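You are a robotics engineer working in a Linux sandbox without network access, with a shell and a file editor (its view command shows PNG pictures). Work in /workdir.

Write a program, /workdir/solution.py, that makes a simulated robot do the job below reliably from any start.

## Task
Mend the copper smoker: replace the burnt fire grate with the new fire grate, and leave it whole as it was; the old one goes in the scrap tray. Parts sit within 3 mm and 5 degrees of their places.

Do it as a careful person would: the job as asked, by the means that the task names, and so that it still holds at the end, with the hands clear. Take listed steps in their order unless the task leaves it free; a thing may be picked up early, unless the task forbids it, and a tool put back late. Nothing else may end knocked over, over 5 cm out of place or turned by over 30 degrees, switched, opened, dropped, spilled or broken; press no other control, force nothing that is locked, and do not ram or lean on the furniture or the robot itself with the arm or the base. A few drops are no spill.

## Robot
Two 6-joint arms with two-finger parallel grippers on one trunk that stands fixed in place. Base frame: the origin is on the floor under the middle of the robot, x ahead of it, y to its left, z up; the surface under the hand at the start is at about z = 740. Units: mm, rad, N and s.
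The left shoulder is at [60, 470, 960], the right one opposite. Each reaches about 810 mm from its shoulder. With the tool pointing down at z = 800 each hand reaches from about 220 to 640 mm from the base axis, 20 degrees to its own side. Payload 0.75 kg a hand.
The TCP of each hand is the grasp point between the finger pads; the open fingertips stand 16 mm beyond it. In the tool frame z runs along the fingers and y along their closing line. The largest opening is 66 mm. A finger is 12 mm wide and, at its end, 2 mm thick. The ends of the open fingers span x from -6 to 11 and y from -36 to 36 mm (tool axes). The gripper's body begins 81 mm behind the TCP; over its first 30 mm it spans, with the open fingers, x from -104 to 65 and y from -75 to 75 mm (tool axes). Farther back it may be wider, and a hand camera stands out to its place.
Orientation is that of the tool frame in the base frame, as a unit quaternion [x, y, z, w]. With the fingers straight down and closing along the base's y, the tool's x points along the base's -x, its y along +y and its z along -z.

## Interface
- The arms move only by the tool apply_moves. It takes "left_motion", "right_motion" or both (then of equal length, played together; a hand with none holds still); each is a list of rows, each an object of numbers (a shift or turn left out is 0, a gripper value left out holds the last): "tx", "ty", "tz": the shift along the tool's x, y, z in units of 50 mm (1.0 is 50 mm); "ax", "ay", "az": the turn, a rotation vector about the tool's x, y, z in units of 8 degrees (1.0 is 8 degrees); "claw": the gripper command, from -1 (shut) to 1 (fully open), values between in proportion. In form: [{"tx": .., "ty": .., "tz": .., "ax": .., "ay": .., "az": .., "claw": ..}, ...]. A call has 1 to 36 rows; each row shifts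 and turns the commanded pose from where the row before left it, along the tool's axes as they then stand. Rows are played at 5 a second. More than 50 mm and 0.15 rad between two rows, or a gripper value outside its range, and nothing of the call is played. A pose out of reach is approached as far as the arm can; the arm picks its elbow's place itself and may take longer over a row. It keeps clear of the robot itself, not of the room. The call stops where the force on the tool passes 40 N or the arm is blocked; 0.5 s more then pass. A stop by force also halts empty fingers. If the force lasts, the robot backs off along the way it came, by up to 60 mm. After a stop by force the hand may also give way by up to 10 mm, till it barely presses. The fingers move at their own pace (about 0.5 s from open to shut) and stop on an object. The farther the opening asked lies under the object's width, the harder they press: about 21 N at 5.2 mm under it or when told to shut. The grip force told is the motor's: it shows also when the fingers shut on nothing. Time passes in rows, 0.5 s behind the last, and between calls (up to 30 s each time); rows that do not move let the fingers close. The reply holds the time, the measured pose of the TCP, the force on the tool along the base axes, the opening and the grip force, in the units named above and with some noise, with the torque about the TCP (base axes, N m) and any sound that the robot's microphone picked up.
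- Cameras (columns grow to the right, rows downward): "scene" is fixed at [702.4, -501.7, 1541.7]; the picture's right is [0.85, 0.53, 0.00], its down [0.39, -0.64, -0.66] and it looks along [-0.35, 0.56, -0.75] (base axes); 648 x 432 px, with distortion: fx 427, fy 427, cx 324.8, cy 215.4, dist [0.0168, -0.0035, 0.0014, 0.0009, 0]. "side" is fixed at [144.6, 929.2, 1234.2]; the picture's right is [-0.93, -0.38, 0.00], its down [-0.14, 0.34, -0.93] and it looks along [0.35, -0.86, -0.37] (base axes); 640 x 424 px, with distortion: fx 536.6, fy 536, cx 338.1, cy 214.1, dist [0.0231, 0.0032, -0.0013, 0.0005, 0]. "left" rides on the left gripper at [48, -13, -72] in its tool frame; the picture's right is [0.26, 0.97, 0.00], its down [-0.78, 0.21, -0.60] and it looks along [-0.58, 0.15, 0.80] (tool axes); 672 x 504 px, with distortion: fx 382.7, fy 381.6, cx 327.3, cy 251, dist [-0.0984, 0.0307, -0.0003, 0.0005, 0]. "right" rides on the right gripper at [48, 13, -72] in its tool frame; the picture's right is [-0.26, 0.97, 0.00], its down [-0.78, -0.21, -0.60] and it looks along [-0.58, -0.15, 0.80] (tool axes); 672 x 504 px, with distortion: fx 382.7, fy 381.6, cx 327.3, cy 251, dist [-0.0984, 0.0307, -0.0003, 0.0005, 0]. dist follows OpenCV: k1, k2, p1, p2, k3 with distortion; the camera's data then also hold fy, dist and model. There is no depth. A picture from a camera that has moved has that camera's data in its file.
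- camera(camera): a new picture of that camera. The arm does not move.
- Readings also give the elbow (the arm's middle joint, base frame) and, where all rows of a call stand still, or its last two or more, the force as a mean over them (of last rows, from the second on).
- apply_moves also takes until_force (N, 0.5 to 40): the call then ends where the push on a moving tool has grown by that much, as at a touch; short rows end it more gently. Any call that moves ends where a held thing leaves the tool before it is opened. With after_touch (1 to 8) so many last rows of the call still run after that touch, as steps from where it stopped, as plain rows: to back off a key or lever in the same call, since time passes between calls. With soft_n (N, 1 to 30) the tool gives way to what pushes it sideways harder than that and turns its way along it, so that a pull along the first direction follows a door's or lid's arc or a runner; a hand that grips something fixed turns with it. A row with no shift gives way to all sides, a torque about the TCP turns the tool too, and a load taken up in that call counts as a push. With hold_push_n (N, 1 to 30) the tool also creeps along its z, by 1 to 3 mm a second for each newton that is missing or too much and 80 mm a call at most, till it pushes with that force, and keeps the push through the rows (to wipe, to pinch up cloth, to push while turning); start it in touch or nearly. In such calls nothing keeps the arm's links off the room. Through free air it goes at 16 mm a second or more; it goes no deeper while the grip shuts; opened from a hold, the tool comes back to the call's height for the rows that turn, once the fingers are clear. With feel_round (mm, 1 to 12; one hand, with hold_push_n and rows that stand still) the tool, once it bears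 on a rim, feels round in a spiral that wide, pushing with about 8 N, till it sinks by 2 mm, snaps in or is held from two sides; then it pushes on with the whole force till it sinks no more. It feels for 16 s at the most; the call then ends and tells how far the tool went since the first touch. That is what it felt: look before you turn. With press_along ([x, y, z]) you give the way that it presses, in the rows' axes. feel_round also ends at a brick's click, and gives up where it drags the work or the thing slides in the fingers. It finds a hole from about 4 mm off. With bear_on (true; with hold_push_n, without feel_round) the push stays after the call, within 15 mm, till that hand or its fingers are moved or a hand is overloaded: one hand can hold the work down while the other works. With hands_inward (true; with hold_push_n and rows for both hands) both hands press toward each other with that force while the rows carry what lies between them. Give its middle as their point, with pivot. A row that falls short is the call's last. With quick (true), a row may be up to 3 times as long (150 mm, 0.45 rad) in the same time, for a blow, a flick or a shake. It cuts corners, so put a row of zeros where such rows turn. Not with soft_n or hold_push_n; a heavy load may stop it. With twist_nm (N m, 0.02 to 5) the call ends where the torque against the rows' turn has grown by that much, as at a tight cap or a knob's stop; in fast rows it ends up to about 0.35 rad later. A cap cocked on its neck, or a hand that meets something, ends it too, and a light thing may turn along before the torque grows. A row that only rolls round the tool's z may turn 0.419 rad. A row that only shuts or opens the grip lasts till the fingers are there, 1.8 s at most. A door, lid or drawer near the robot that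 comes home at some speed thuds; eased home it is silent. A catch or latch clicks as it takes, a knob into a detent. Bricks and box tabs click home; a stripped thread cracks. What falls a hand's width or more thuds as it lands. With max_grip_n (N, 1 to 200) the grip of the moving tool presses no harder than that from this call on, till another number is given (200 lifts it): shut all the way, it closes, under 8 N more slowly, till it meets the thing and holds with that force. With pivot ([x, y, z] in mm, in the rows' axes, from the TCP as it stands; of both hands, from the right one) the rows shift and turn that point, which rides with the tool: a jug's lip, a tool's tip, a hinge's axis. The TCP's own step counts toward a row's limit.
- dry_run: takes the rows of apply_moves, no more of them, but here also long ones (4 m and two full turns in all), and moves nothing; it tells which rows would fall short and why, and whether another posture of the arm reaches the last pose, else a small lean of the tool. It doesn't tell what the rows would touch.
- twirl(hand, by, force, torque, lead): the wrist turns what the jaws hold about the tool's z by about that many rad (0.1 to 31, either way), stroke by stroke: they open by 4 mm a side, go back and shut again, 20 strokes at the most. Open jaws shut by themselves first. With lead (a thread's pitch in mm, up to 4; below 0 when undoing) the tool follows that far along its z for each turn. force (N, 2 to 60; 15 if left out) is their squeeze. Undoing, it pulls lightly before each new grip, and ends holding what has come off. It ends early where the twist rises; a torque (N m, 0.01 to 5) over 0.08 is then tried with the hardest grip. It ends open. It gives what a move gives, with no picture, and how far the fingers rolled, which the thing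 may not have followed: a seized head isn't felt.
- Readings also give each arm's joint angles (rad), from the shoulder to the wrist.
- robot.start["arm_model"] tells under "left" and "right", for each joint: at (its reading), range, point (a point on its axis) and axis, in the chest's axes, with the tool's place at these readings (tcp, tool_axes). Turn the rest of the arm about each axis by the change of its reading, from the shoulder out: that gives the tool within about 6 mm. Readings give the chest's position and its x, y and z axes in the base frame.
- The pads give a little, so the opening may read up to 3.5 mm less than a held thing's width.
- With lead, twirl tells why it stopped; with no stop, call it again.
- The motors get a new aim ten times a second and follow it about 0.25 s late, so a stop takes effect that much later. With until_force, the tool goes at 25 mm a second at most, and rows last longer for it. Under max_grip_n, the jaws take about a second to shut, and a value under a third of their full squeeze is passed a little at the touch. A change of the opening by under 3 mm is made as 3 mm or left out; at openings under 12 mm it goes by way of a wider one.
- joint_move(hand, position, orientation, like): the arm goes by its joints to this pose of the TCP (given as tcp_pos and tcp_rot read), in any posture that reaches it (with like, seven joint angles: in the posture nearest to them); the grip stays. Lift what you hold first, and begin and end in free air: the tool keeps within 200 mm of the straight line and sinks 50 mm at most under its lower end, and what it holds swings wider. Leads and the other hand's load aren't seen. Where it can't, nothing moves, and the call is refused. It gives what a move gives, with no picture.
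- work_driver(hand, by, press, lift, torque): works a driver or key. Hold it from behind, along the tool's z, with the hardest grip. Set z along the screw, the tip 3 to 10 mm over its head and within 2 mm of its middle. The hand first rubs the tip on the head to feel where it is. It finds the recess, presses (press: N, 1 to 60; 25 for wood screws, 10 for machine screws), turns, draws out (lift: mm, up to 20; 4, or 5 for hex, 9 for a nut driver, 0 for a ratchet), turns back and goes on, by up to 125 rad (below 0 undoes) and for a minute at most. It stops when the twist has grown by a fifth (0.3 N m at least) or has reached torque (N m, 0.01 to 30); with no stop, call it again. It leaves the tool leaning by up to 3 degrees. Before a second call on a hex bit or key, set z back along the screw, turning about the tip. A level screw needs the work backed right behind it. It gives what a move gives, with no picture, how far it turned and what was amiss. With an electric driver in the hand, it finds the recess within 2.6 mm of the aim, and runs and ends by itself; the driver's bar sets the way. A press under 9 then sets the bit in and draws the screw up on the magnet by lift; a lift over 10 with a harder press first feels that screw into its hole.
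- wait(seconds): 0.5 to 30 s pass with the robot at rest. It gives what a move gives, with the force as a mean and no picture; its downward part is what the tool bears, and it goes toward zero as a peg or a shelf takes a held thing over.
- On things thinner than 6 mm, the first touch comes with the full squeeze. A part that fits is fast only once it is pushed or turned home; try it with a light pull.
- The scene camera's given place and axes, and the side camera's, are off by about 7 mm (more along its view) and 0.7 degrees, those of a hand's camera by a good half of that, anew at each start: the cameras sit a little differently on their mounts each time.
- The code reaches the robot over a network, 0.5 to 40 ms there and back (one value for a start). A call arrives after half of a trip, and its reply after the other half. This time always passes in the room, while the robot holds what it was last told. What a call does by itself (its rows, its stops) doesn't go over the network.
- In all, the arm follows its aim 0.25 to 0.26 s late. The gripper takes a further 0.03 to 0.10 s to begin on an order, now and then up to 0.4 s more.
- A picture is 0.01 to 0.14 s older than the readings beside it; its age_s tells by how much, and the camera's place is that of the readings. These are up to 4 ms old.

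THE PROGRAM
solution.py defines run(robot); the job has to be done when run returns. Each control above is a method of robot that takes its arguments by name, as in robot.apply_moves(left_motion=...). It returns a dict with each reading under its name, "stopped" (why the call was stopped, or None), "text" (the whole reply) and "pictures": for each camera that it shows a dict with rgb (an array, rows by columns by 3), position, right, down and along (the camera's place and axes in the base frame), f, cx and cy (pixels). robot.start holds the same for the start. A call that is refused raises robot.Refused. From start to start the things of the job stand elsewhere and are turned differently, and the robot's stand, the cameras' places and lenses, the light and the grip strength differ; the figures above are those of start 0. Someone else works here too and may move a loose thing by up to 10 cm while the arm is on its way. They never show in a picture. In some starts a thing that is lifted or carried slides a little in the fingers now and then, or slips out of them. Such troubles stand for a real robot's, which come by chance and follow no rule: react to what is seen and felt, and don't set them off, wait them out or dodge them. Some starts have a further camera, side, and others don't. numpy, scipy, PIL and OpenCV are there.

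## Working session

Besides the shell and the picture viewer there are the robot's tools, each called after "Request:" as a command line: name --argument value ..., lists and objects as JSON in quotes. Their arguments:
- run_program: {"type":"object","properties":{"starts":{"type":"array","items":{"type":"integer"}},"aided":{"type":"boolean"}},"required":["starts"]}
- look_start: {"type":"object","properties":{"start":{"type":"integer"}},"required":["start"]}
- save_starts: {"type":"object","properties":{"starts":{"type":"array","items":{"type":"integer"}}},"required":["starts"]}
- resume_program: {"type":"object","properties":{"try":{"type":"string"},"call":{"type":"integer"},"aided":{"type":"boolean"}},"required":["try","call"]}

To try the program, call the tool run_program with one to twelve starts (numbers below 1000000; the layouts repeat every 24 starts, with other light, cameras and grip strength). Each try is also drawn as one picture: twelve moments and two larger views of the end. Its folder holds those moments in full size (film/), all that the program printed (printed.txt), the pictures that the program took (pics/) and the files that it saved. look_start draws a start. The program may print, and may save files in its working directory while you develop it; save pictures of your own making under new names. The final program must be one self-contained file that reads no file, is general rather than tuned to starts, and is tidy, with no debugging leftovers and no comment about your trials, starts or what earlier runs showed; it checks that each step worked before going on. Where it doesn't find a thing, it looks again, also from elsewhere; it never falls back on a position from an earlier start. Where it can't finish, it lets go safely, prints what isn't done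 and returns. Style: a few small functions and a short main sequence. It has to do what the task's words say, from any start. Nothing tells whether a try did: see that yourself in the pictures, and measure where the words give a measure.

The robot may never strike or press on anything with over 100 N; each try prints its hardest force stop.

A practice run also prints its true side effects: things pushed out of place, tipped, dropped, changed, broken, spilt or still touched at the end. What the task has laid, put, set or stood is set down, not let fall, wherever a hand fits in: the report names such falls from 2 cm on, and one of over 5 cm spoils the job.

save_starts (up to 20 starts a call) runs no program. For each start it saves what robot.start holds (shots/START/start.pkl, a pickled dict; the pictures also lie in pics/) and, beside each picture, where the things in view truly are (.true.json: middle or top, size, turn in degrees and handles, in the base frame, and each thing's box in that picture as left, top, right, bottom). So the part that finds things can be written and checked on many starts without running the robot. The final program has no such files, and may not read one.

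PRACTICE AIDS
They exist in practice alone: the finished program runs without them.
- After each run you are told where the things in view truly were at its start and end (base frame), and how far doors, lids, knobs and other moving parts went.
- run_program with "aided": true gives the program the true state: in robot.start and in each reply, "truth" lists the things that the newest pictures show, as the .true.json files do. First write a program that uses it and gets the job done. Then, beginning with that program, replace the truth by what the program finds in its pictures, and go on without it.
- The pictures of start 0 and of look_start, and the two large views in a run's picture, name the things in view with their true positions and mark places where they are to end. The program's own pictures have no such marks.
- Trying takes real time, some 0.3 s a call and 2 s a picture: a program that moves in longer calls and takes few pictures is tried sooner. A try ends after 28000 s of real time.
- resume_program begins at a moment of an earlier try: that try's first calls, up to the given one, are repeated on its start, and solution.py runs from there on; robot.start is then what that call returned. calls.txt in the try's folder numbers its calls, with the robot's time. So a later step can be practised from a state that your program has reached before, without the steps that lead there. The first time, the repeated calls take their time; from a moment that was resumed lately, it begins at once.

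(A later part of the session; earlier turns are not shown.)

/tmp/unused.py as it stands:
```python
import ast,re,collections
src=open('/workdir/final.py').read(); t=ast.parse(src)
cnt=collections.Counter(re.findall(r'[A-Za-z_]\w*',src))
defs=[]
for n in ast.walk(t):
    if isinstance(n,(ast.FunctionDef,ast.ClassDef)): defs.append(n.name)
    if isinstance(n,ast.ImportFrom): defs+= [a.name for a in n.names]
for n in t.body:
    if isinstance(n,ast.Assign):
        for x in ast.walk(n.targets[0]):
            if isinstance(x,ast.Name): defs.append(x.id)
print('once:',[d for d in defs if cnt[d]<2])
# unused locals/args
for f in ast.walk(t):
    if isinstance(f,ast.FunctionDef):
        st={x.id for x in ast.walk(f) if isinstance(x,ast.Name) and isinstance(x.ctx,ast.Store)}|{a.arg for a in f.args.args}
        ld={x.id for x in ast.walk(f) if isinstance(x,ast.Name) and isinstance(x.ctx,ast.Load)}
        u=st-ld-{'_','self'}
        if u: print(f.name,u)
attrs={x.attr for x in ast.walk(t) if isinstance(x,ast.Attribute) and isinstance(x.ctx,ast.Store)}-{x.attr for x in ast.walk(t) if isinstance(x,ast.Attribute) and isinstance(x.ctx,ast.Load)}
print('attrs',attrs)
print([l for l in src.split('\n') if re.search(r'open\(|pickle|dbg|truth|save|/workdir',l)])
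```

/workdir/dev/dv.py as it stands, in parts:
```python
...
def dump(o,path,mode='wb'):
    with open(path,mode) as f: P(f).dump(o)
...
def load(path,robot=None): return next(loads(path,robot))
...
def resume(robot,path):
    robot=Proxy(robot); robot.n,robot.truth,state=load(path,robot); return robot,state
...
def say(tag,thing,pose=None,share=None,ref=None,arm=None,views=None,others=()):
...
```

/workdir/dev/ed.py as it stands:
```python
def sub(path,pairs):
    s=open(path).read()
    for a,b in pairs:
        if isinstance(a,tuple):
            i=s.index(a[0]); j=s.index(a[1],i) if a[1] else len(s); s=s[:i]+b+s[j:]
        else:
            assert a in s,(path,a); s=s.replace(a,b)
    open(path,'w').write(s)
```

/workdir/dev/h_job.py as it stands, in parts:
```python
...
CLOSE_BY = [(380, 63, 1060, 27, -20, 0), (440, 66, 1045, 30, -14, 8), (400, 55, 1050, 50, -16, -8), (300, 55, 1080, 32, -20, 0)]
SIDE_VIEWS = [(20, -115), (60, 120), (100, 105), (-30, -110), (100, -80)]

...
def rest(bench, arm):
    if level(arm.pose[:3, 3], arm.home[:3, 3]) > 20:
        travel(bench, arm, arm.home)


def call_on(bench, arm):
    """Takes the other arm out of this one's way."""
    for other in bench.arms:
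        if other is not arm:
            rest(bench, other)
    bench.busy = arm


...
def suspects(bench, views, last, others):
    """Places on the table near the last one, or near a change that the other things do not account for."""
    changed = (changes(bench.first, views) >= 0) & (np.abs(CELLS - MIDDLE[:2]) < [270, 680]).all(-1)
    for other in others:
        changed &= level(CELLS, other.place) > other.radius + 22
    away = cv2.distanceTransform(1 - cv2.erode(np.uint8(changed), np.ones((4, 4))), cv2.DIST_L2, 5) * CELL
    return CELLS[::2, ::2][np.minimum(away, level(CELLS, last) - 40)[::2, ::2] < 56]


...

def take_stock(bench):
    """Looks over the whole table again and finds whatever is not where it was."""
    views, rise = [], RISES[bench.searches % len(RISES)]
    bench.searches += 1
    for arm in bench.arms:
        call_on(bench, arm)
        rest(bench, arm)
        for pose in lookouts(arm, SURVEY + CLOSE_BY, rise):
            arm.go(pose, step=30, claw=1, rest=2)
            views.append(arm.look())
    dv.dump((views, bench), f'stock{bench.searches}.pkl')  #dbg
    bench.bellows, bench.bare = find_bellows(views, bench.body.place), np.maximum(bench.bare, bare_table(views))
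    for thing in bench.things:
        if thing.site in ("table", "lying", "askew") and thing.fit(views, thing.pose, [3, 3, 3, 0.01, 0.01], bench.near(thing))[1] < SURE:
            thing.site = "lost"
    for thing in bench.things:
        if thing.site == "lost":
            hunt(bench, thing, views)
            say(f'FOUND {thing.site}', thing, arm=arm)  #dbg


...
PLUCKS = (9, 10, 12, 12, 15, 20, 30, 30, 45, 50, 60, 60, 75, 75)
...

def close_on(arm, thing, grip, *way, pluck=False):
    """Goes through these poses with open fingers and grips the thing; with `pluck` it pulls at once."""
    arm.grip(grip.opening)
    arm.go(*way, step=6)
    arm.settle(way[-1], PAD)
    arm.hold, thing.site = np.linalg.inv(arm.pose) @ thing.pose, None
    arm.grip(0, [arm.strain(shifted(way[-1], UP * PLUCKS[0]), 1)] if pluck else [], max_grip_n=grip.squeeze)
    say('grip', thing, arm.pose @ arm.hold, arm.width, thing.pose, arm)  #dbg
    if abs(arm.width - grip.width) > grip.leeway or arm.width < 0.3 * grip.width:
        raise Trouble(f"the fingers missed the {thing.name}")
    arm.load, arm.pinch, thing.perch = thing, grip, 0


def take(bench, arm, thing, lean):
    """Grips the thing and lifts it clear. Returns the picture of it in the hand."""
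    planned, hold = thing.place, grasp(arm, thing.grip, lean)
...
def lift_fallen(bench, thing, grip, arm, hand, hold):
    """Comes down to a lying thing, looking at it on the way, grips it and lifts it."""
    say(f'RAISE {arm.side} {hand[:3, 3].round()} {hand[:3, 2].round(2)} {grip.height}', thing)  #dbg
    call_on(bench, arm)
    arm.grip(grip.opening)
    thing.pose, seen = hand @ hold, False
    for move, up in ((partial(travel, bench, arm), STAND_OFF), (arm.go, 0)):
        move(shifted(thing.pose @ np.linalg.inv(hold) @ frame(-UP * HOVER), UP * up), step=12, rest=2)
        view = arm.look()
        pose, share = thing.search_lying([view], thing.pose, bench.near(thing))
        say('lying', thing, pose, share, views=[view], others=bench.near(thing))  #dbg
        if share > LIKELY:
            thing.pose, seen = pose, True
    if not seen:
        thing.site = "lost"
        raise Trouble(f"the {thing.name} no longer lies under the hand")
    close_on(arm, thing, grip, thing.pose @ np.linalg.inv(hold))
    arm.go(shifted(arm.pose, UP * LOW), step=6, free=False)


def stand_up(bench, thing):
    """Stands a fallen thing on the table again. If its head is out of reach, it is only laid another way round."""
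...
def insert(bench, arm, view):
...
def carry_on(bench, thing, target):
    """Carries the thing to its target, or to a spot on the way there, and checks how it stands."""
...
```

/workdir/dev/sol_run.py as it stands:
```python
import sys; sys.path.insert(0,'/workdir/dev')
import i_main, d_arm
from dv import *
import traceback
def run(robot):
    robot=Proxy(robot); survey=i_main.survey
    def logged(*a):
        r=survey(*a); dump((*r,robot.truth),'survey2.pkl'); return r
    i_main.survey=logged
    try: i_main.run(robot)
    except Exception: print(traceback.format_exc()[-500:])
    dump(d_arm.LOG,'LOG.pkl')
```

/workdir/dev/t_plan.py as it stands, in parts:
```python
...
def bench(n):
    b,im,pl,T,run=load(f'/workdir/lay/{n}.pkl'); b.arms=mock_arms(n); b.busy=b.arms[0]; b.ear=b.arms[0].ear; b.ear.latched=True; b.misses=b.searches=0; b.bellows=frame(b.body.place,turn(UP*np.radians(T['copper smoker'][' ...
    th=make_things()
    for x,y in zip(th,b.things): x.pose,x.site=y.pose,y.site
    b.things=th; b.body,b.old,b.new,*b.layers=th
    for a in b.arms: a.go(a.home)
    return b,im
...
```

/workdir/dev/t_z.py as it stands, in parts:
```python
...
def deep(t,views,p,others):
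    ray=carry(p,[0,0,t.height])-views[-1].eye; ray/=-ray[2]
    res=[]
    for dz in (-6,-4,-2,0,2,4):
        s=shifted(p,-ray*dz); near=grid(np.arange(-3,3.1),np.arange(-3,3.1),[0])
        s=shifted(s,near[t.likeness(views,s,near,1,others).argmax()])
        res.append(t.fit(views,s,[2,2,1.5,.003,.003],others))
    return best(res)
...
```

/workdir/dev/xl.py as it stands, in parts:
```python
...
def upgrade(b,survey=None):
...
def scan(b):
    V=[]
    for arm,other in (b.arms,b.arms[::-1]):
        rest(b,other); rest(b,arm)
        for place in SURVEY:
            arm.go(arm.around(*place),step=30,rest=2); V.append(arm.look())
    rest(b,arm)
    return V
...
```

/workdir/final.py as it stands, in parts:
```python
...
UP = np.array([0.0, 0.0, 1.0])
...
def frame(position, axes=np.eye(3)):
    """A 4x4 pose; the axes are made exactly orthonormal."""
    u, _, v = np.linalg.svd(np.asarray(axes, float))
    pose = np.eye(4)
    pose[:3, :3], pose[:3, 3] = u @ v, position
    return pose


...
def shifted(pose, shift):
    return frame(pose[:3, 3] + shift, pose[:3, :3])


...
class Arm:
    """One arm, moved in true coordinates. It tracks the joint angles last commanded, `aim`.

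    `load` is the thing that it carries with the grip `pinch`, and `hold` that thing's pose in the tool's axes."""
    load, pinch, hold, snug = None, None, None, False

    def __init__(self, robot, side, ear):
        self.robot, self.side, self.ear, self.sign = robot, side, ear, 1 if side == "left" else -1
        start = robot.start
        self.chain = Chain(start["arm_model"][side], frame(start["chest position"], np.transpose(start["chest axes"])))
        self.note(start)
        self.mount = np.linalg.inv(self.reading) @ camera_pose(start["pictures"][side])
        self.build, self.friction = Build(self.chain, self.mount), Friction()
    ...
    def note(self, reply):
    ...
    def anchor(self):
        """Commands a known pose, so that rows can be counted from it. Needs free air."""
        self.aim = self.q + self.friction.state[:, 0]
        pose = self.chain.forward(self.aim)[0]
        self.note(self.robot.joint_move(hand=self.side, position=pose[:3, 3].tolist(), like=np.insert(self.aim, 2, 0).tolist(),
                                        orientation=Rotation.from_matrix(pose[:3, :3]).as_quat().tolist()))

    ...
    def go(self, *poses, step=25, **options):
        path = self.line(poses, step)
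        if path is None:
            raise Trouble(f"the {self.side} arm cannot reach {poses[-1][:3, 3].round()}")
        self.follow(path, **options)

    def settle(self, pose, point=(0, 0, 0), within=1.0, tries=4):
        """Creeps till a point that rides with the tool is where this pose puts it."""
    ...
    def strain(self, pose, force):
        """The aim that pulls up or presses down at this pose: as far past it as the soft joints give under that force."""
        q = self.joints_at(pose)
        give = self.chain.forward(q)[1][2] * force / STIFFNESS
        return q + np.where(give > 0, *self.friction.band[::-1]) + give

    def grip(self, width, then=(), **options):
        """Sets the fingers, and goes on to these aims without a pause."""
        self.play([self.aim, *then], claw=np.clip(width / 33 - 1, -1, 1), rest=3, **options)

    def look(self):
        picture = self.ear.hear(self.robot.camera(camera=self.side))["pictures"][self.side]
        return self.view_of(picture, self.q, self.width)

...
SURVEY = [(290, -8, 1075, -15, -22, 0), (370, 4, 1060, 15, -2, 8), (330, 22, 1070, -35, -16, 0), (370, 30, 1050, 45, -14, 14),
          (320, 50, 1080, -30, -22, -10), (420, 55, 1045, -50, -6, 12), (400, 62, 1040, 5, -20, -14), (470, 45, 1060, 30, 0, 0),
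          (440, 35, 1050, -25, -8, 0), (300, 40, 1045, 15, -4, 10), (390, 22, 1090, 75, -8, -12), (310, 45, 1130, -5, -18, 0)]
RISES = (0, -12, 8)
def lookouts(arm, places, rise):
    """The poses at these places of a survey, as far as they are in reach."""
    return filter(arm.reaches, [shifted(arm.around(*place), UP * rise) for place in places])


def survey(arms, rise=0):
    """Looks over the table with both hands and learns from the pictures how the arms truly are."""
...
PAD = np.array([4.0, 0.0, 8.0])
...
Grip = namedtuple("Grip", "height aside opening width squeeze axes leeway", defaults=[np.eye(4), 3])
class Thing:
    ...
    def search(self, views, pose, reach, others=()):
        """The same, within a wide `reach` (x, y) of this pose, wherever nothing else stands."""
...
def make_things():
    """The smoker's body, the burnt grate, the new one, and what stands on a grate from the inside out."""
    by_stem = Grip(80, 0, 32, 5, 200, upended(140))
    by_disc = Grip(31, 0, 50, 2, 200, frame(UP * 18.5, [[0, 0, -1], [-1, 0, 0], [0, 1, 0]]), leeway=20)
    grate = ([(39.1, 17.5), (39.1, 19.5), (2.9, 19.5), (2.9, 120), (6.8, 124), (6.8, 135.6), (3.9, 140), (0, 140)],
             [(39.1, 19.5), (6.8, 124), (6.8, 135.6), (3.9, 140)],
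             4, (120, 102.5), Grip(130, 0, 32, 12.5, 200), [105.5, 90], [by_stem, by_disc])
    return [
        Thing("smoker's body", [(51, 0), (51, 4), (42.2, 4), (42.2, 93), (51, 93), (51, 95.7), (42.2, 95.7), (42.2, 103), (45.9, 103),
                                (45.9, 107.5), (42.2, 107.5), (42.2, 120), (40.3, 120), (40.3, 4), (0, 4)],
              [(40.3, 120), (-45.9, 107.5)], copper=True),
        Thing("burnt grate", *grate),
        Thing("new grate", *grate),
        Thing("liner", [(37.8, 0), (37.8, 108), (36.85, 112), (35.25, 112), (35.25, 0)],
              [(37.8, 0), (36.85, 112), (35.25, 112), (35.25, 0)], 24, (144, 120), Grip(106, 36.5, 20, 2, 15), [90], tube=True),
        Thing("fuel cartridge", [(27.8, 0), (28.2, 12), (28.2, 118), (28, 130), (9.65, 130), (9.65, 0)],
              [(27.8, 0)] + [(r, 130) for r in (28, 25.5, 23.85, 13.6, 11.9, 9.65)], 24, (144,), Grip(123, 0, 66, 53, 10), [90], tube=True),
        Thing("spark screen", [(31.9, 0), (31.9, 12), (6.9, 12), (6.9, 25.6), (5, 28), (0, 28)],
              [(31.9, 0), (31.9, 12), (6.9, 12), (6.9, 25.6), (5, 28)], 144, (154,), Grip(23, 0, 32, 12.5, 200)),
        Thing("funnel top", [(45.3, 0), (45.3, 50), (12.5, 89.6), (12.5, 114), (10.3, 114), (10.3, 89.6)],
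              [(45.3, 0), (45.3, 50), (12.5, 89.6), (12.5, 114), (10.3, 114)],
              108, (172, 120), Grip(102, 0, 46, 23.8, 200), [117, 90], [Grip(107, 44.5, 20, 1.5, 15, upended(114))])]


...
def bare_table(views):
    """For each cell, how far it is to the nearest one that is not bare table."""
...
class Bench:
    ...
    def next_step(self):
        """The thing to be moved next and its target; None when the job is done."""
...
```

```bash
cd /workdir/dev && python3 - <<'EOF'
from ed import sub
sub('h_job.py',[
('SIDE_VIEWS = [','OUTWARD = [(400, 8, 1060, -80, 30, 0), (400, -8, 1060, -60, 20, 0), (350, -8, 1060, -45, 20, 0)]\nSIDE_VIEWS = ['),
('< [270, 680]).all(-1)','< [270, 740]).all(-1)'),
(('def take_stock(bench):','    dv.dump((views, bench)'),'''def scan(arm, places, rise):
    """The pictures from these places of a survey."""
    for pose in lookouts(arm, places, rise):
        arm.go(pose, step=30, claw=1, rest=2)
        yield arm.look()


def take_stock(bench):
    """Looks over the whole table again, and past its ends, and finds whatever is not where it was."""
    views, past_ends, rise = [], [], RISES[bench.searches % len(RISES)]
    bench.searches += 1
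    for arm in bench.arms:
        call_on(bench, arm)
        rest(bench, arm)
        past_ends += scan(arm, OUTWARD, rise)
        views += scan(arm, SURVEY + CLOSE_BY, rise)
'''),
("    dv.dump((views, bench), f'stock{bench.searches}.pkl')  #dbg\n",""),
("bare_table(views))\n    for thing in bench.things:\n        if thing.site in","bare_table(views))\n    views += past_ends\n    dv.dump((views, bench), f'stock{bench.searches}.pkl')  #dbg\n    for thing in bench.things:\n        if thing.site in"),
(('def close_on(','    if abs(arm.width - grip.width)'),'''def close_on(arm, thing, grip, *way, pluck=False):
    """Goes through these poses with open fingers and grips the thing; with `pluck` it pulls at once.

    Fingers that stay too far apart have caught something more, such as the smoker's rim, and try again less deep."""
    for _ in range(1 if pluck else 3):
        arm.grip(grip.opening)
        arm.go(*way, step=6)
        arm.settle(way[-1], PAD)
        arm.hold, thing.site = np.linalg.inv(arm.pose) @ thing.pose, None
        arm.grip(0, [arm.strain(shifted(way[-1], UP * PLUCKS[0]), 1)] if pluck else [], max_grip_n=grip.squeeze)
        say('grip', thing, arm.pose @ arm.hold, arm.width, thing.pose, arm)  #dbg
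        if arm.width <= grip.width + grip.leeway:
            break
        way = [way[-1] @ frame(-UP * 3)]
'''),
])
sub('e_part.py',[('Grip(106, 36.5, 20, 2, 15), [90], tube=True)','Grip(107, 36.5, 20, 1.9, 15, leeway=1.3), [90], tube=True)')])
sub('d_arm.py',[('''and `hold` that thing's pose in the tool's axes."""''','''and `hold` that thing's pose in the tool's axes.
    `snug` lets the hand come very close to things."""''')])
EOF
cd .. && python3 dev/build.py && python3 /tmp/unused.py; awk 'length>150' final.py | wc -l; grep -n "leeway=1.3" final.py; cp dev/sol_run.py solution.py; grep -h "^grip lin" runs/*/log.txt | wc -l;  grep -B3 -h "^grip lin" runs/*/log.txt | grep -A2 "^lying" | grep "^grip" | head -20
```

```text
1796 lines 91641 bytes; longest 150
once: []
attrs set()
[]
0
872:              [(37.8, 0), (36.85, 112), (35.25, 112), (35.25, 0)], 24, (144, 120), Grip(107, 36.5, 20, 1.9, 15, leeway=1.3), [90], tube=True),
122
grip lin @490.4 642.7 782.2 d(-0.1 1.4 0.8) t(-57.3 0.1) 2.50 F(4.6 5.4 -2.1) n279 
```

```bash
cd /workdir && grep -H "^grip lin" runs/*/log.txt | python3 -c "
import sys,re
for l in sys.stdin:
    m=re.search(r't\((\S+) (\S+)\) (\S+)',l)
    if abs(float(m[1]))+abs(float(m[2]))>10: print(l.strip()[:150])
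"; ls -d runs/* | sed -n '95,210p' | tr '\n' ' ' | sed 's/runs\///g' | cut -c1-1500
```

```text
runs/046_start57/log.txt:grip lin @490.4 642.7 782.2 d(-0.1 1.4 0.8) t(-57.3 0.1) 2.50 F(4.6 5.4 -2.1) n279
049_start62 050_start62 051_start62 052_start62 053_start62 054_start40 054_start44 054_start51 054_start55 055_start40 056_start40 057_start40 058_start40 059_start62 060_start62 061_start62 062_start67 062_start68 062_start69 062_start70 062_start71 062_start72 062_start73 062_start74 063_start75 063_start76 063_start77 063_start78 063_start79 063_start80 063_start81 063_start82 064_start83 064_start84 064_start85 064_start86 064_start87 064_start88 064_start89 064_start90 065_start83 065_start90 066_start83 067_start83 068_start83 069_start90 070_start90 071_start83 072_start83 073_start90 074_start49 074_start52 074_start69 074_start76 074_start83 074_start90 075_start91 075_start92 075_start93 075_start94 075_start95 075_start96 075_start97 075_start98 076_start100 076_start101 076_start102 076_start103 076_start104 076_start105 076_start117 076_start99 077_start101 078_start101 079_start106 079_start107 079_start108 079_start109 079_start110 079_start111 079_start112 079_start113 080_start114 080_start115 080_start116 080_start118 080_start119 080_start120 080_start121 080_start122 081_start122 082_start122 083_start122 084_start120 084_start122 085_start120 086_start120 087_start123 087_start124 087_start125 087_start126 087_start127 087_start128 087_start129 087_start130 088_start131 088_start132 088_start133 088_start134 088_start135 088_start136 088_start137 088_start138 
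```

```bash
cd /workdir/dev && python3 - <<'EOF'
from ed import sub
sub('h_job.py',[
('    close_on(arm, thing, grip, thing.pose @ np.linalg.inv(hold))\n','    close_on(arm, thing, grip._replace(leeway=max(grip.leeway, 3)), thing.pose @ np.linalg.inv(hold))\n'),
])
EOF
cd .. && python3 dev/build.py && python3 /tmp/unused.py; cp dev/sol_run.py solution.py
```

```text
1796 lines 91678 bytes; longest 150
once: []
attrs set()
[]
```

Request:
run_program --starts '[134,138]' --aided true

```text
start 134: the program ran to its end; ended at 1108 s after 605 calls; force stops 0; side effects: none; picture: runs/089_start134/film.png
truly, at the start (base frame, mm): copper smoker middle [442.0, 125.0, 807.0], turned 25.0 degrees; new fire grate middle [391.0, -102.0, 810.0], turned 66.0 degrees; smoker funnel top middle [412.0, 110.0, 905.0], turned 25.0 degrees; scrap tray top [496.0, -255.0, 744.0], turned -86.0 degrees; scrap tray middle [496.0, -255.0, 757.0], turned -86.0 degrees
truly, at the end (base frame, mm): copper smoker middle [441.0, 125.0, 807.0], turned 25.0 degrees; new fire grate middle [411.0, 111.0, 814.0], turned 96.0 degrees; fuel cartridge middle [411.0, 110.0, 829.0], turned 26.0 degrees; spark screen middle [410.0, 112.0, 898.0], turned 26.0 degrees; smoker funnel top middle [411.0, 111.0, 905.0], turned -29.0 degrees; burnt fire grate middle [499.0, -254.0, 814.0], turned -36.0 degrees; scrap tray top [496.0, -255.0, 744.0], turned -86.0 degrees; scrap tray middle [496.0, -255.0, 757.0], turned -86.0 degrees; smoker leaflet middle [690.0, 435.0, 873.0], turned -89.0 degrees
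Mishap: the new grate is no longer under the hand
Mishap: the new grate has been moved
  !! 443 stopped in row 6 (left hand): the held thing left the tool; the commanded pose is now the measured one {} []
SLIP funnel top [389. 371. 868.] 784.0
Mishap: the funnel top slipped out of the fingers
Mishap: the funnel top is not where it was
Done: the smoker is whole, with its new grate, and the burnt one is in the tray.

start 138: the program ran to its end; ended at 729 s after 399 calls; force stops 0; side effects: none; picture: runs/089_start138/film.png
truly, at the start (base frame, mm): copper smoker middle [444.0, 216.0, 807.0], turned -26.0 degrees; new fire grate middle [597.0, 40.0, 810.0], turned 45.0 degrees; smoker funnel top middle [413.0, 230.0, 905.0], turned -26.0 degrees; scrap tray top [411.0, -15.0, 744.0], turned -169.0 degrees; scrap tray middle [411.0, -15.0, 757.0], turned -169.0 degrees
truly, at the end (base frame, mm): copper smoker middle [443.0, 216.0, 807.0], turned -26.0 degrees; new fire grate middle [413.0, 232.0, 814.0], turned 62.0 degrees; fuel cartridge middle [413.0, 230.0, 829.0], turned -25.0 degrees; spark screen middle [411.0, 231.0, 898.0], turned -23.0 degrees; smoker funnel top middle [413.0, 231.0, 905.0], turned -21.0 degrees; burnt fire grate middle [408.0, 4.0, 814.0], turned -43.0 degrees; scrap tray top [411.0, -15.0, 744.0], turned -169.0 degrees
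Mishap: the liner is no longer under the hand
Mishap: the liner has been moved
Done: the smoker is whole, with its new grate, and the burnt one is in the tray.
```

```bash
cd /workdir && grep -h "^CK\|^PLAN\|^grip lin" runs/089_start138/log.txt | head -30; grep -h "^grip lin" runs/089_start134/log.txt; cat > solution.py <<'EOF'
import sys; sys.path.insert(0,'/workdir/dev')
from xl import *
import glob, traceback
def run(robot):
    f=sorted(glob.glob('/workdir/runs/089_start138/ck*.pkl'),key=lambda s:int(s.split('ck')[-1][:-4]))[5]
    robot,(b,_)=resume(robot,f); upgrade(b); robot.n=202
    for t,p in zip([b.old,b.new,*b.layers],[(410,6,744),(335,630,740),(291,373,740),(449,647,740),(498,421,740),(370,486,740)]):
        t.pose=frame(p); t.site='table'
    b.old.site='tray'; b.new.site='lost'
    for a in b.arms: a.robot=robot; a.load=None; a.note(robot.start); a.anchor()
    b.busy=b.arms[0]
    try:
        take_stock(b); print(b.new.site,b.new.middle,b.new.pose[:3,2])
        for _ in range(2):
            step=b.next_step(); dv.step(b); stand_up(b,step[0]) if step[1]=='upright' else carry_on(b,*step)
            print(b.new.site,b.new.place)
    except Exception: print(traceback.format_exc()[-700:])
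EOF
```

```text
CK 52 smo
PLAN left 0 [468 484 740] fun
CK 76 smo
PLAN left 0 [324 420 740] spa
CK 100 smo
PLAN left 0 [356 628 740] fue
CK 125 smo
PLAN left 0 [484 628 740] lin
grip lin @414.3 228.8 765.7 d(-0.3 -0.1 -0.0) t(-0.2 -0.1) 1.80 F(4.7 -3.8 -0.3) n135 
CK 149 smo
PLAN left 18 [412.   5. 744.] bur
CK 173 smo
PLAN left 36 [276 116 740] new
CK 197 smo
PLAN left 0 [416. 229. 744.] new
CK 240 smo
PLAN left 0 [415. 229. 764.] lin
CK 246 smo
PLAN left 0 [415. 229. 764.] lin
CK 252 smo
PLAN left 0 [415. 229. 764.] lin
grip lin @562.0 603.1 742.6 d(0.4 0.2 -0.6) t(-0.5 -0.1) 1.80 F(3.8 0.1 8.0) n259 
CK 296 smo
PLAN left 0 [415. 229. 764.] fue
CK 331 smo
PLAN left 0 [415. 229. 884.] spa
CK 365 smo
PLAN left 0 [415. 229. 848.] fun
grip lin @413.9 111.6 766.7 d(0.7 -0.7 1.3) t(-0.1 0.1) 2.60 F(-3.0 3.3 0.2) n132 
grip lin @308.2 517.1 739.5 d(-1.1 -0.2 -0.9) t(0.2 0.1) 2.60 F(0.6 -0.5 5.9) n316 
```

Request:
resume_program --try "088_start138" --call 202 --aided true

```text
start 138: the program ran to its end; ended at 750 s after 148 calls; force stops 0; side effects: none; picture: runs/090_start138/film.png
truly, at the start (base frame, mm): copper smoker middle [444.0, 216.0, 807.0], turned -26.0 degrees; new fire grate middle [597.0, 40.0, 810.0], turned 45.0 degrees; smoker funnel top middle [413.0, 230.0, 905.0], turned -26.0 degrees; scrap tray top [411.0, -15.0, 744.0], turned -169.0 degrees; scrap tray middle [411.0, -15.0, 757.0], turned -169.0 degrees
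truly, at the end (base frame, mm): copper smoker middle [443.0, 216.0, 808.0], turned -25.0 degrees; new fire grate middle [412.0, 230.0, 814.0], turned 56.0 degrees; steel fire liner middle [291.0, 373.0, 796.0], turned -12.0 degrees; fuel cartridge middle [449.0, 647.0, 805.0], turned 37.0 degrees; spark screen middle [498.0, 421.0, 754.0], turned 7.0 degrees; smoker funnel top middle [370.0, 486.0, 797.0], turned 93.0 degrees; burnt fire grate middle [410.0, 6.0, 814.0], turned -43.0 degrees; scrap tray top [411.0, -15.0, 744.0], turned -169.0 degrees; scrap tray middle [411.0, -15.0, 757.0], turned -169.0 degrees; smoker leaflet middle [721.0, 345.0, 873.0], turned -109.0 degrees
lying [320.3  755.96 764.55] [ 0.05  0.96 -0.28]
table [325.88 687.99 742.75]
smoker [413.93 229.05 746.67]
```

```bash
cd /workdir && cp final.py solution.py && cp final.py final_091.py && grep -c "dbg\|say(" solution.py
```

```text
0
```

Request:
run_program --starts '[139,140,141,142,143,144,145,146]'

```text
start 139: the program ran to its end; ended at 783 s after 405 calls; force stops 0; side effects: none; picture: runs/091_start139/film.png
truly, at the start (base frame, mm): copper smoker middle [375.0, 137.0, 807.0], turned 21.0 degrees; new fire grate middle [370.0, 0.0, 810.0], turned -89.0 degrees; spark screen middle [344.0, 125.0, 898.0], turned 21.0 degrees; smoker funnel top middle [344.0, 125.0, 905.0], turned 21.0 degrees; scrap tray top [399.0, -235.0, 744.0], turned -103.0 degrees; scrap tray middle [399.0, -235.0, 757.0], turned -103.0 degrees; smoker leaflet middle [667.0, 268.0, 873.0], turned -91.0 degrees
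truly, at the end (base frame, mm): copper smoker middle [370.0, 138.0, 807.0], turned 20.0 degrees; fuel cartridge middle [339.0, 125.0, 829.0], turned 21.0 degrees; spark screen middle [339.0, 125.0, 898.0], turned 21.0 degrees; smoker funnel top middle [338.0, 126.0, 905.0], turned 28.0 degrees; burnt fire grate middle [402.0, -237.0, 814.0], turned -30.0 degrees; scrap tray top [399.0, -235.0, 744.0], turned -103.0 degrees; scrap tray middle [399.0, -235.0, 757.0], turned -103.0 degrees; smoker leaflet middle [667.0, 268.0, 873.0], turned -91.0 degrees
Mishap: the new grate is no longer under the hand
Mishap: the new grate has been moved
Done: the smoker is whole, with its new grate, and the burnt one is in the tray.

start 140: the program ran to its end; ended at 806 s after 422 calls; force stops 0; side effects: none; picture: runs/091_start140/film.png
truly, at the start (base frame, mm): copper smoker middle [439.0, 83.0, 807.0], turned -39.0 degrees; new fire grate middle [612.0, -31.0, 810.0], turned -99.0 degrees; smoker funnel top middle [413.0, 104.0, 905.0], turned -39.0 degrees; scrap tray top [513.0, -348.0, 744.0], turned -73.0 degrees; scrap tray middle [513.0, -348.0, 757.0], turned -73.0 degrees
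truly, at the end (base frame, mm): copper smoker middle [438.0, 84.0, 807.0], turned -39.0 degrees; new fire grate middle [414.0, 105.0, 814.0], turned -48.0 degrees; fuel cartridge middle [414.0, 104.0, 829.0], turned -39.0 degrees; spark screen middle [413.0, 106.0, 898.0], turned 12.0 degrees; smoker funnel top middle [412.0, 105.0, 905.0], turned -38.0 degrees; burnt fire grate middle [515.0, -348.0, 814.0], turned -109.0 degrees; scrap tray top [513.0, -348.0, 744.0], turned -73.0 degrees; scrap tray middle [513.0, -348.0, 757.0], turned -73.0 degrees; smoker leaflet middle [686.0, 291.0, 873.0], turned -85.0 degrees
Mishap: the new grate is no longer under the hand
Mishap: the new grate has been moved
Done: the smoker is whole, with its new grate, and the burnt one is in the tray.

start 141: the program ran to its end; ended at 774 s after 418 calls; force stops 0; side effects: none; picture: runs/091_start141/film.png
truly, at the start (base frame, mm): copper smoker middle [452.0, 227.0, 807.0], turned 10.0 degrees; new fire grate middle [481.0, 65.0, 810.0], turned 37.0 degrees; spark screen middle [419.0, 221.0, 898.0], turned 10.0 degrees; smoker funnel top middle [419.0, 221.0, 905.0], turned 10.0 degrees; scrap tray top [395.0, -151.0, 744.0], turned -124.0 degrees; scrap tray middle [395.0, -151.0, 757.0], turned -124.0 degrees
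truly, at the end (base frame, mm): copper smoker middle [451.0, 227.0, 807.0], turned 9.0 degrees; new fire grate middle [419.0, 223.0, 814.0], turned 44.0 degrees; fuel cartridge middle [419.0, 221.0, 829.0], turned 9.0 degrees; spark screen middle [419.0, 222.0, 898.0], turned 10.0 degrees; smoker funnel top middle [418.0, 222.0, 905.0], turned 10.0 degrees; burnt fire grate middle [399.0, -152.0, 814.0], turned -46.0 degrees; scrap tray top [395.0, -151.0, 744.0], turned -124.0 degrees; scrap tray middle [395.0, -151.0, 757.0], turned -124.0 degrees
Mishap: the fuel cartridge slipped out of the fingers
Mishap: the burnt grate slipped out of the fingers
Done: the smoker is whole, with its new grate, and the burnt one is in the tray.

start 142: the program ran to its end; ended at 883 s after 476 calls; force stops 0; side effects: none; picture: runs/091_start142/film.png
truly, at the start (base frame, mm): copper smoker middle [318.0, 121.0, 807.0], turned -75.0 degrees; new fire grate middle [558.0, -11.0, 810.0], turned -88.0 degrees; smoker funnel top middle [309.0, 153.0, 905.0], turned -75.0 degrees; scrap tray top [365.0, -189.0, 744.0], turned 74.0 degrees; smoker leaflet middle [527.0, 346.0, 873.0], turned -94.0 degrees; scrap tray middle [365.0, -189.0, 757.0], turned 74.0 degrees; dry lavender tin middle [690.0, -200.0, 790.0], turned -102.0 degrees
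truly, at the end (base frame, mm): copper smoker middle [317.0, 132.0, 807.0], turned -75.0 degrees; new fire grate middle [308.0, 164.0, 814.0], turned -63.0 degrees; fuel cartridge middle [309.0, 163.0, 829.0], turned -75.0 degrees; spark screen middle [308.0, 163.0, 898.0], turned -71.0 degrees; smoker funnel top middle [308.0, 164.0, 905.0], turned -75.0 degrees; burnt fire grate middle [367.0, -190.0, 814.0], turned -118.0 degrees; scrap tray top [365.0, -189.0, 744.0], turned 74.0 degrees; smoker leaflet middle [527.0, 346.0, 873.0], turned -94.0 degrees; scrap tray middle [365.0, -189.0, 757.0], turned 74.0 degrees
Mishap: the new grate is no longer under the hand
Mishap: the new grate has been moved
Done: the smoker is whole, with its new grate, and the burnt one is in the tray.

start 143: the program ran to its end; ended at 778 s after 412 calls; force stops 0; side effects: none; picture: runs/091_start143/film.png
truly, at the start (base frame, mm): copper smoker middle [425.0, 55.0, 807.0], turned 5.0 degrees; new fire grate middle [434.0, -157.0, 810.0], turned -68.0 degrees; smoker funnel top middle [391.0, 52.0, 905.0], turned 5.0 degrees; scrap tray top [458.0, -358.0, 744.0], turned -80.0 degrees
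truly, at the end (base frame, mm): copper smoker middle [424.0, 55.0, 807.0], turned 5.0 degrees; fuel cartridge middle [391.0, 51.0, 829.0], turned 5.0 degrees; spark screen middle [391.0, 51.0, 898.0], turned -5.0 degrees; smoker funnel top middle [391.0, 52.0, 905.0], turned 9.0 degrees; burnt fire grate middle [463.0, -358.0, 814.0], turned -66.0 degrees; scrap tray top [458.0, -358.0, 744.0], turned -80.0 degrees; scrap tray middle [458.0, -358.0, 757.0], turned -80.0 degrees; smoker leaflet middle [671.0, 370.0, 873.0], turned -102.0 degrees
Done: the smoker is whole, with its new grate, and the burnt one is in the tray.

start 144: the program ran to its end; ended at 834 s after 453 calls; force stops 0; side effects: none; picture: runs/091_start144/film.png
truly, at the start (base frame, mm): copper smoker middle [449.0, 131.0, 807.0], turned -14.0 degrees; new fire grate middle [640.0, 37.0, 810.0], turned -177.0 degrees; smoker funnel top middle [417.0, 139.0, 905.0], turned -14.0 degrees; scrap tray top [436.0, -190.0, 744.0], turned -81.0 degrees; scrap tray middle [436.0, -190.0, 757.0], turned -81.0 degrees; smoker leaflet middle [669.0, 363.0, 873.0], turned -88.0 degrees
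truly, at the end (base frame, mm): copper smoker middle [448.0, 132.0, 807.0], turned -15.0 degrees; new fire grate middle [416.0, 141.0, 814.0], turned 178.0 degrees; fuel cartridge middle [416.0, 142.0, 829.0], turned -14.0 degrees; spark screen middle [415.0, 140.0, 898.0], turned -18.0 degrees; smoker funnel top middle [415.0, 140.0, 905.0], turned -23.0 degrees; burnt fire grate middle [437.0, -188.0, 814.0], turned -60.0 degrees; scrap tray top [436.0, -190.0, 744.0], turned -81.0 degrees; smoker leaflet middle [669.0, 363.0, 873.0], turned -88.0 degrees; scrap tray middle [436.0, -190.0, 757.0], turned -81.0 degrees
Mishap: the new grate is no longer under the hand
Mishap: the new grate has been moved
Done: the smoker is whole, with its new grate, and the burnt one is in the tray.

start 145: the program ran to its end; ended at 708 s after 382 calls; force stops 0; side effects: none; picture: runs/091_start145/film.png
truly, at the start (base frame, mm): copper smoker middle [465.0, 276.0, 807.0], turned -37.0 degrees; new fire grate middle [363.0, 82.0, 810.0], turned 118.0 degrees; smoker funnel top middle [438.0, 296.0, 905.0], turned -37.0 degrees; scrap tray top [488.0, -165.0, 744.0], turned -54.0 degrees; scrap tray middle [488.0, -165.0, 757.0], turned -54.0 degrees
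truly, at the end (base frame, mm): copper smoker middle [457.0, 283.0, 807.0], turned -37.0 degrees; new fire grate middle [429.0, 303.0, 814.0], turned 141.0 degrees; fuel cartridge middle [431.0, 303.0, 829.0], turned -39.0 degrees; spark screen middle [430.0, 303.0, 898.0], turned -37.0 degrees; smoker funnel top middle [430.0, 303.0, 905.0], turned -34.0 degrees; burnt fire grate middle [489.0, -166.0, 814.0], turned -108.0 degrees; scrap tray top [488.0, -165.0, 744.0], turned -54.0 degrees; smoker leaflet middle [684.0, 472.0, 873.0], turned -89.0 degrees; scrap tray middle [488.0, -165.0, 757.0], turned -54.0 degrees
Done: the smoker is whole, with its new grate, and the burnt one is in the tray.

start 146: the program ran to its end; ended at 732 s after 392 calls; force stops 0; side effects: none; picture: runs/091_start146/film.png
truly, at the start (base frame, mm): copper smoker middle [356.0, 168.0, 807.0], turned 46.0 degrees; new fire grate middle [578.0, 206.0, 810.0], turned -117.0 degrees; smoker funnel top middle [333.0, 144.0, 905.0], turned 46.0 degrees; scrap tray top [384.0, -133.0, 744.0], turned -77.0 degrees; scrap tray middle [384.0, -133.0, 757.0], turned -77.0 degrees; smoker leaflet middle [613.0, 603.0, 873.0], turned -83.0 degrees
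truly, at the end (base frame, mm): copper smoker middle [355.0, 171.0, 807.0], turned 47.0 degrees; new fire grate middle [331.0, 145.0, 814.0], turned -141.0 degrees; fuel cartridge middle [331.0, 147.0, 829.0], turned 51.0 degrees; spark screen middle [332.0, 147.0, 898.0], turned 53.0 degrees; smoker funnel top middle [332.0, 146.0, 905.0], turned 46.0 degrees; burnt fire grate middle [388.0, -130.0, 814.0], turned 7.0 degrees; scrap tray top [384.0, -132.0, 744.0], turned -77.0 degrees; smoker leaflet middle [613.0, 603.0, 873.0], turned -83.0 degrees; scrap tray middle [384.0, -132.0, 757.0], turned -77.0 degrees
Mishap: the liner slipped out of the fingers
Done: the smoker is whole, with its new grate, and the burnt one is in the tray.
```

```bash
cd /workdir
python3 - <<'EOF'
import cv2,numpy as np,glob,json
rows=[]
for s,ax in ((139,(339,126)),(143,(391,52))):
    fs=[f for f in sorted(glob.glob(f'/workdir/runs/091_start{s}/pics/*.png')) if int(f.split('/')[-1][:3])>170]
    pick=[]
    for f in fs:
        p=json.load(open(f[:-4]+'.json'))['position']
        if np.hypot(p[0]-ax[0],p[1]-ax[1])<110: pick.append(f)
    pick=[pick[int(k)] for k in np.linspace(0,len(pick)-1,12)]
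    ims=[cv2.putText(cv2.resize(cv2.imread(f)[:378,100:604],(266,200)),f'{s} '+f.split('/')[-1][:3],(5,20),0,0.6,(0,255,255),2) for f in pick]
    rows+=[np.hstack(ims[:6]),np.hstack(ims[6:])]
cv2.imwrite('/tmp/m.png',np.vstack(rows))
EOF
```

```text
(no output)
```

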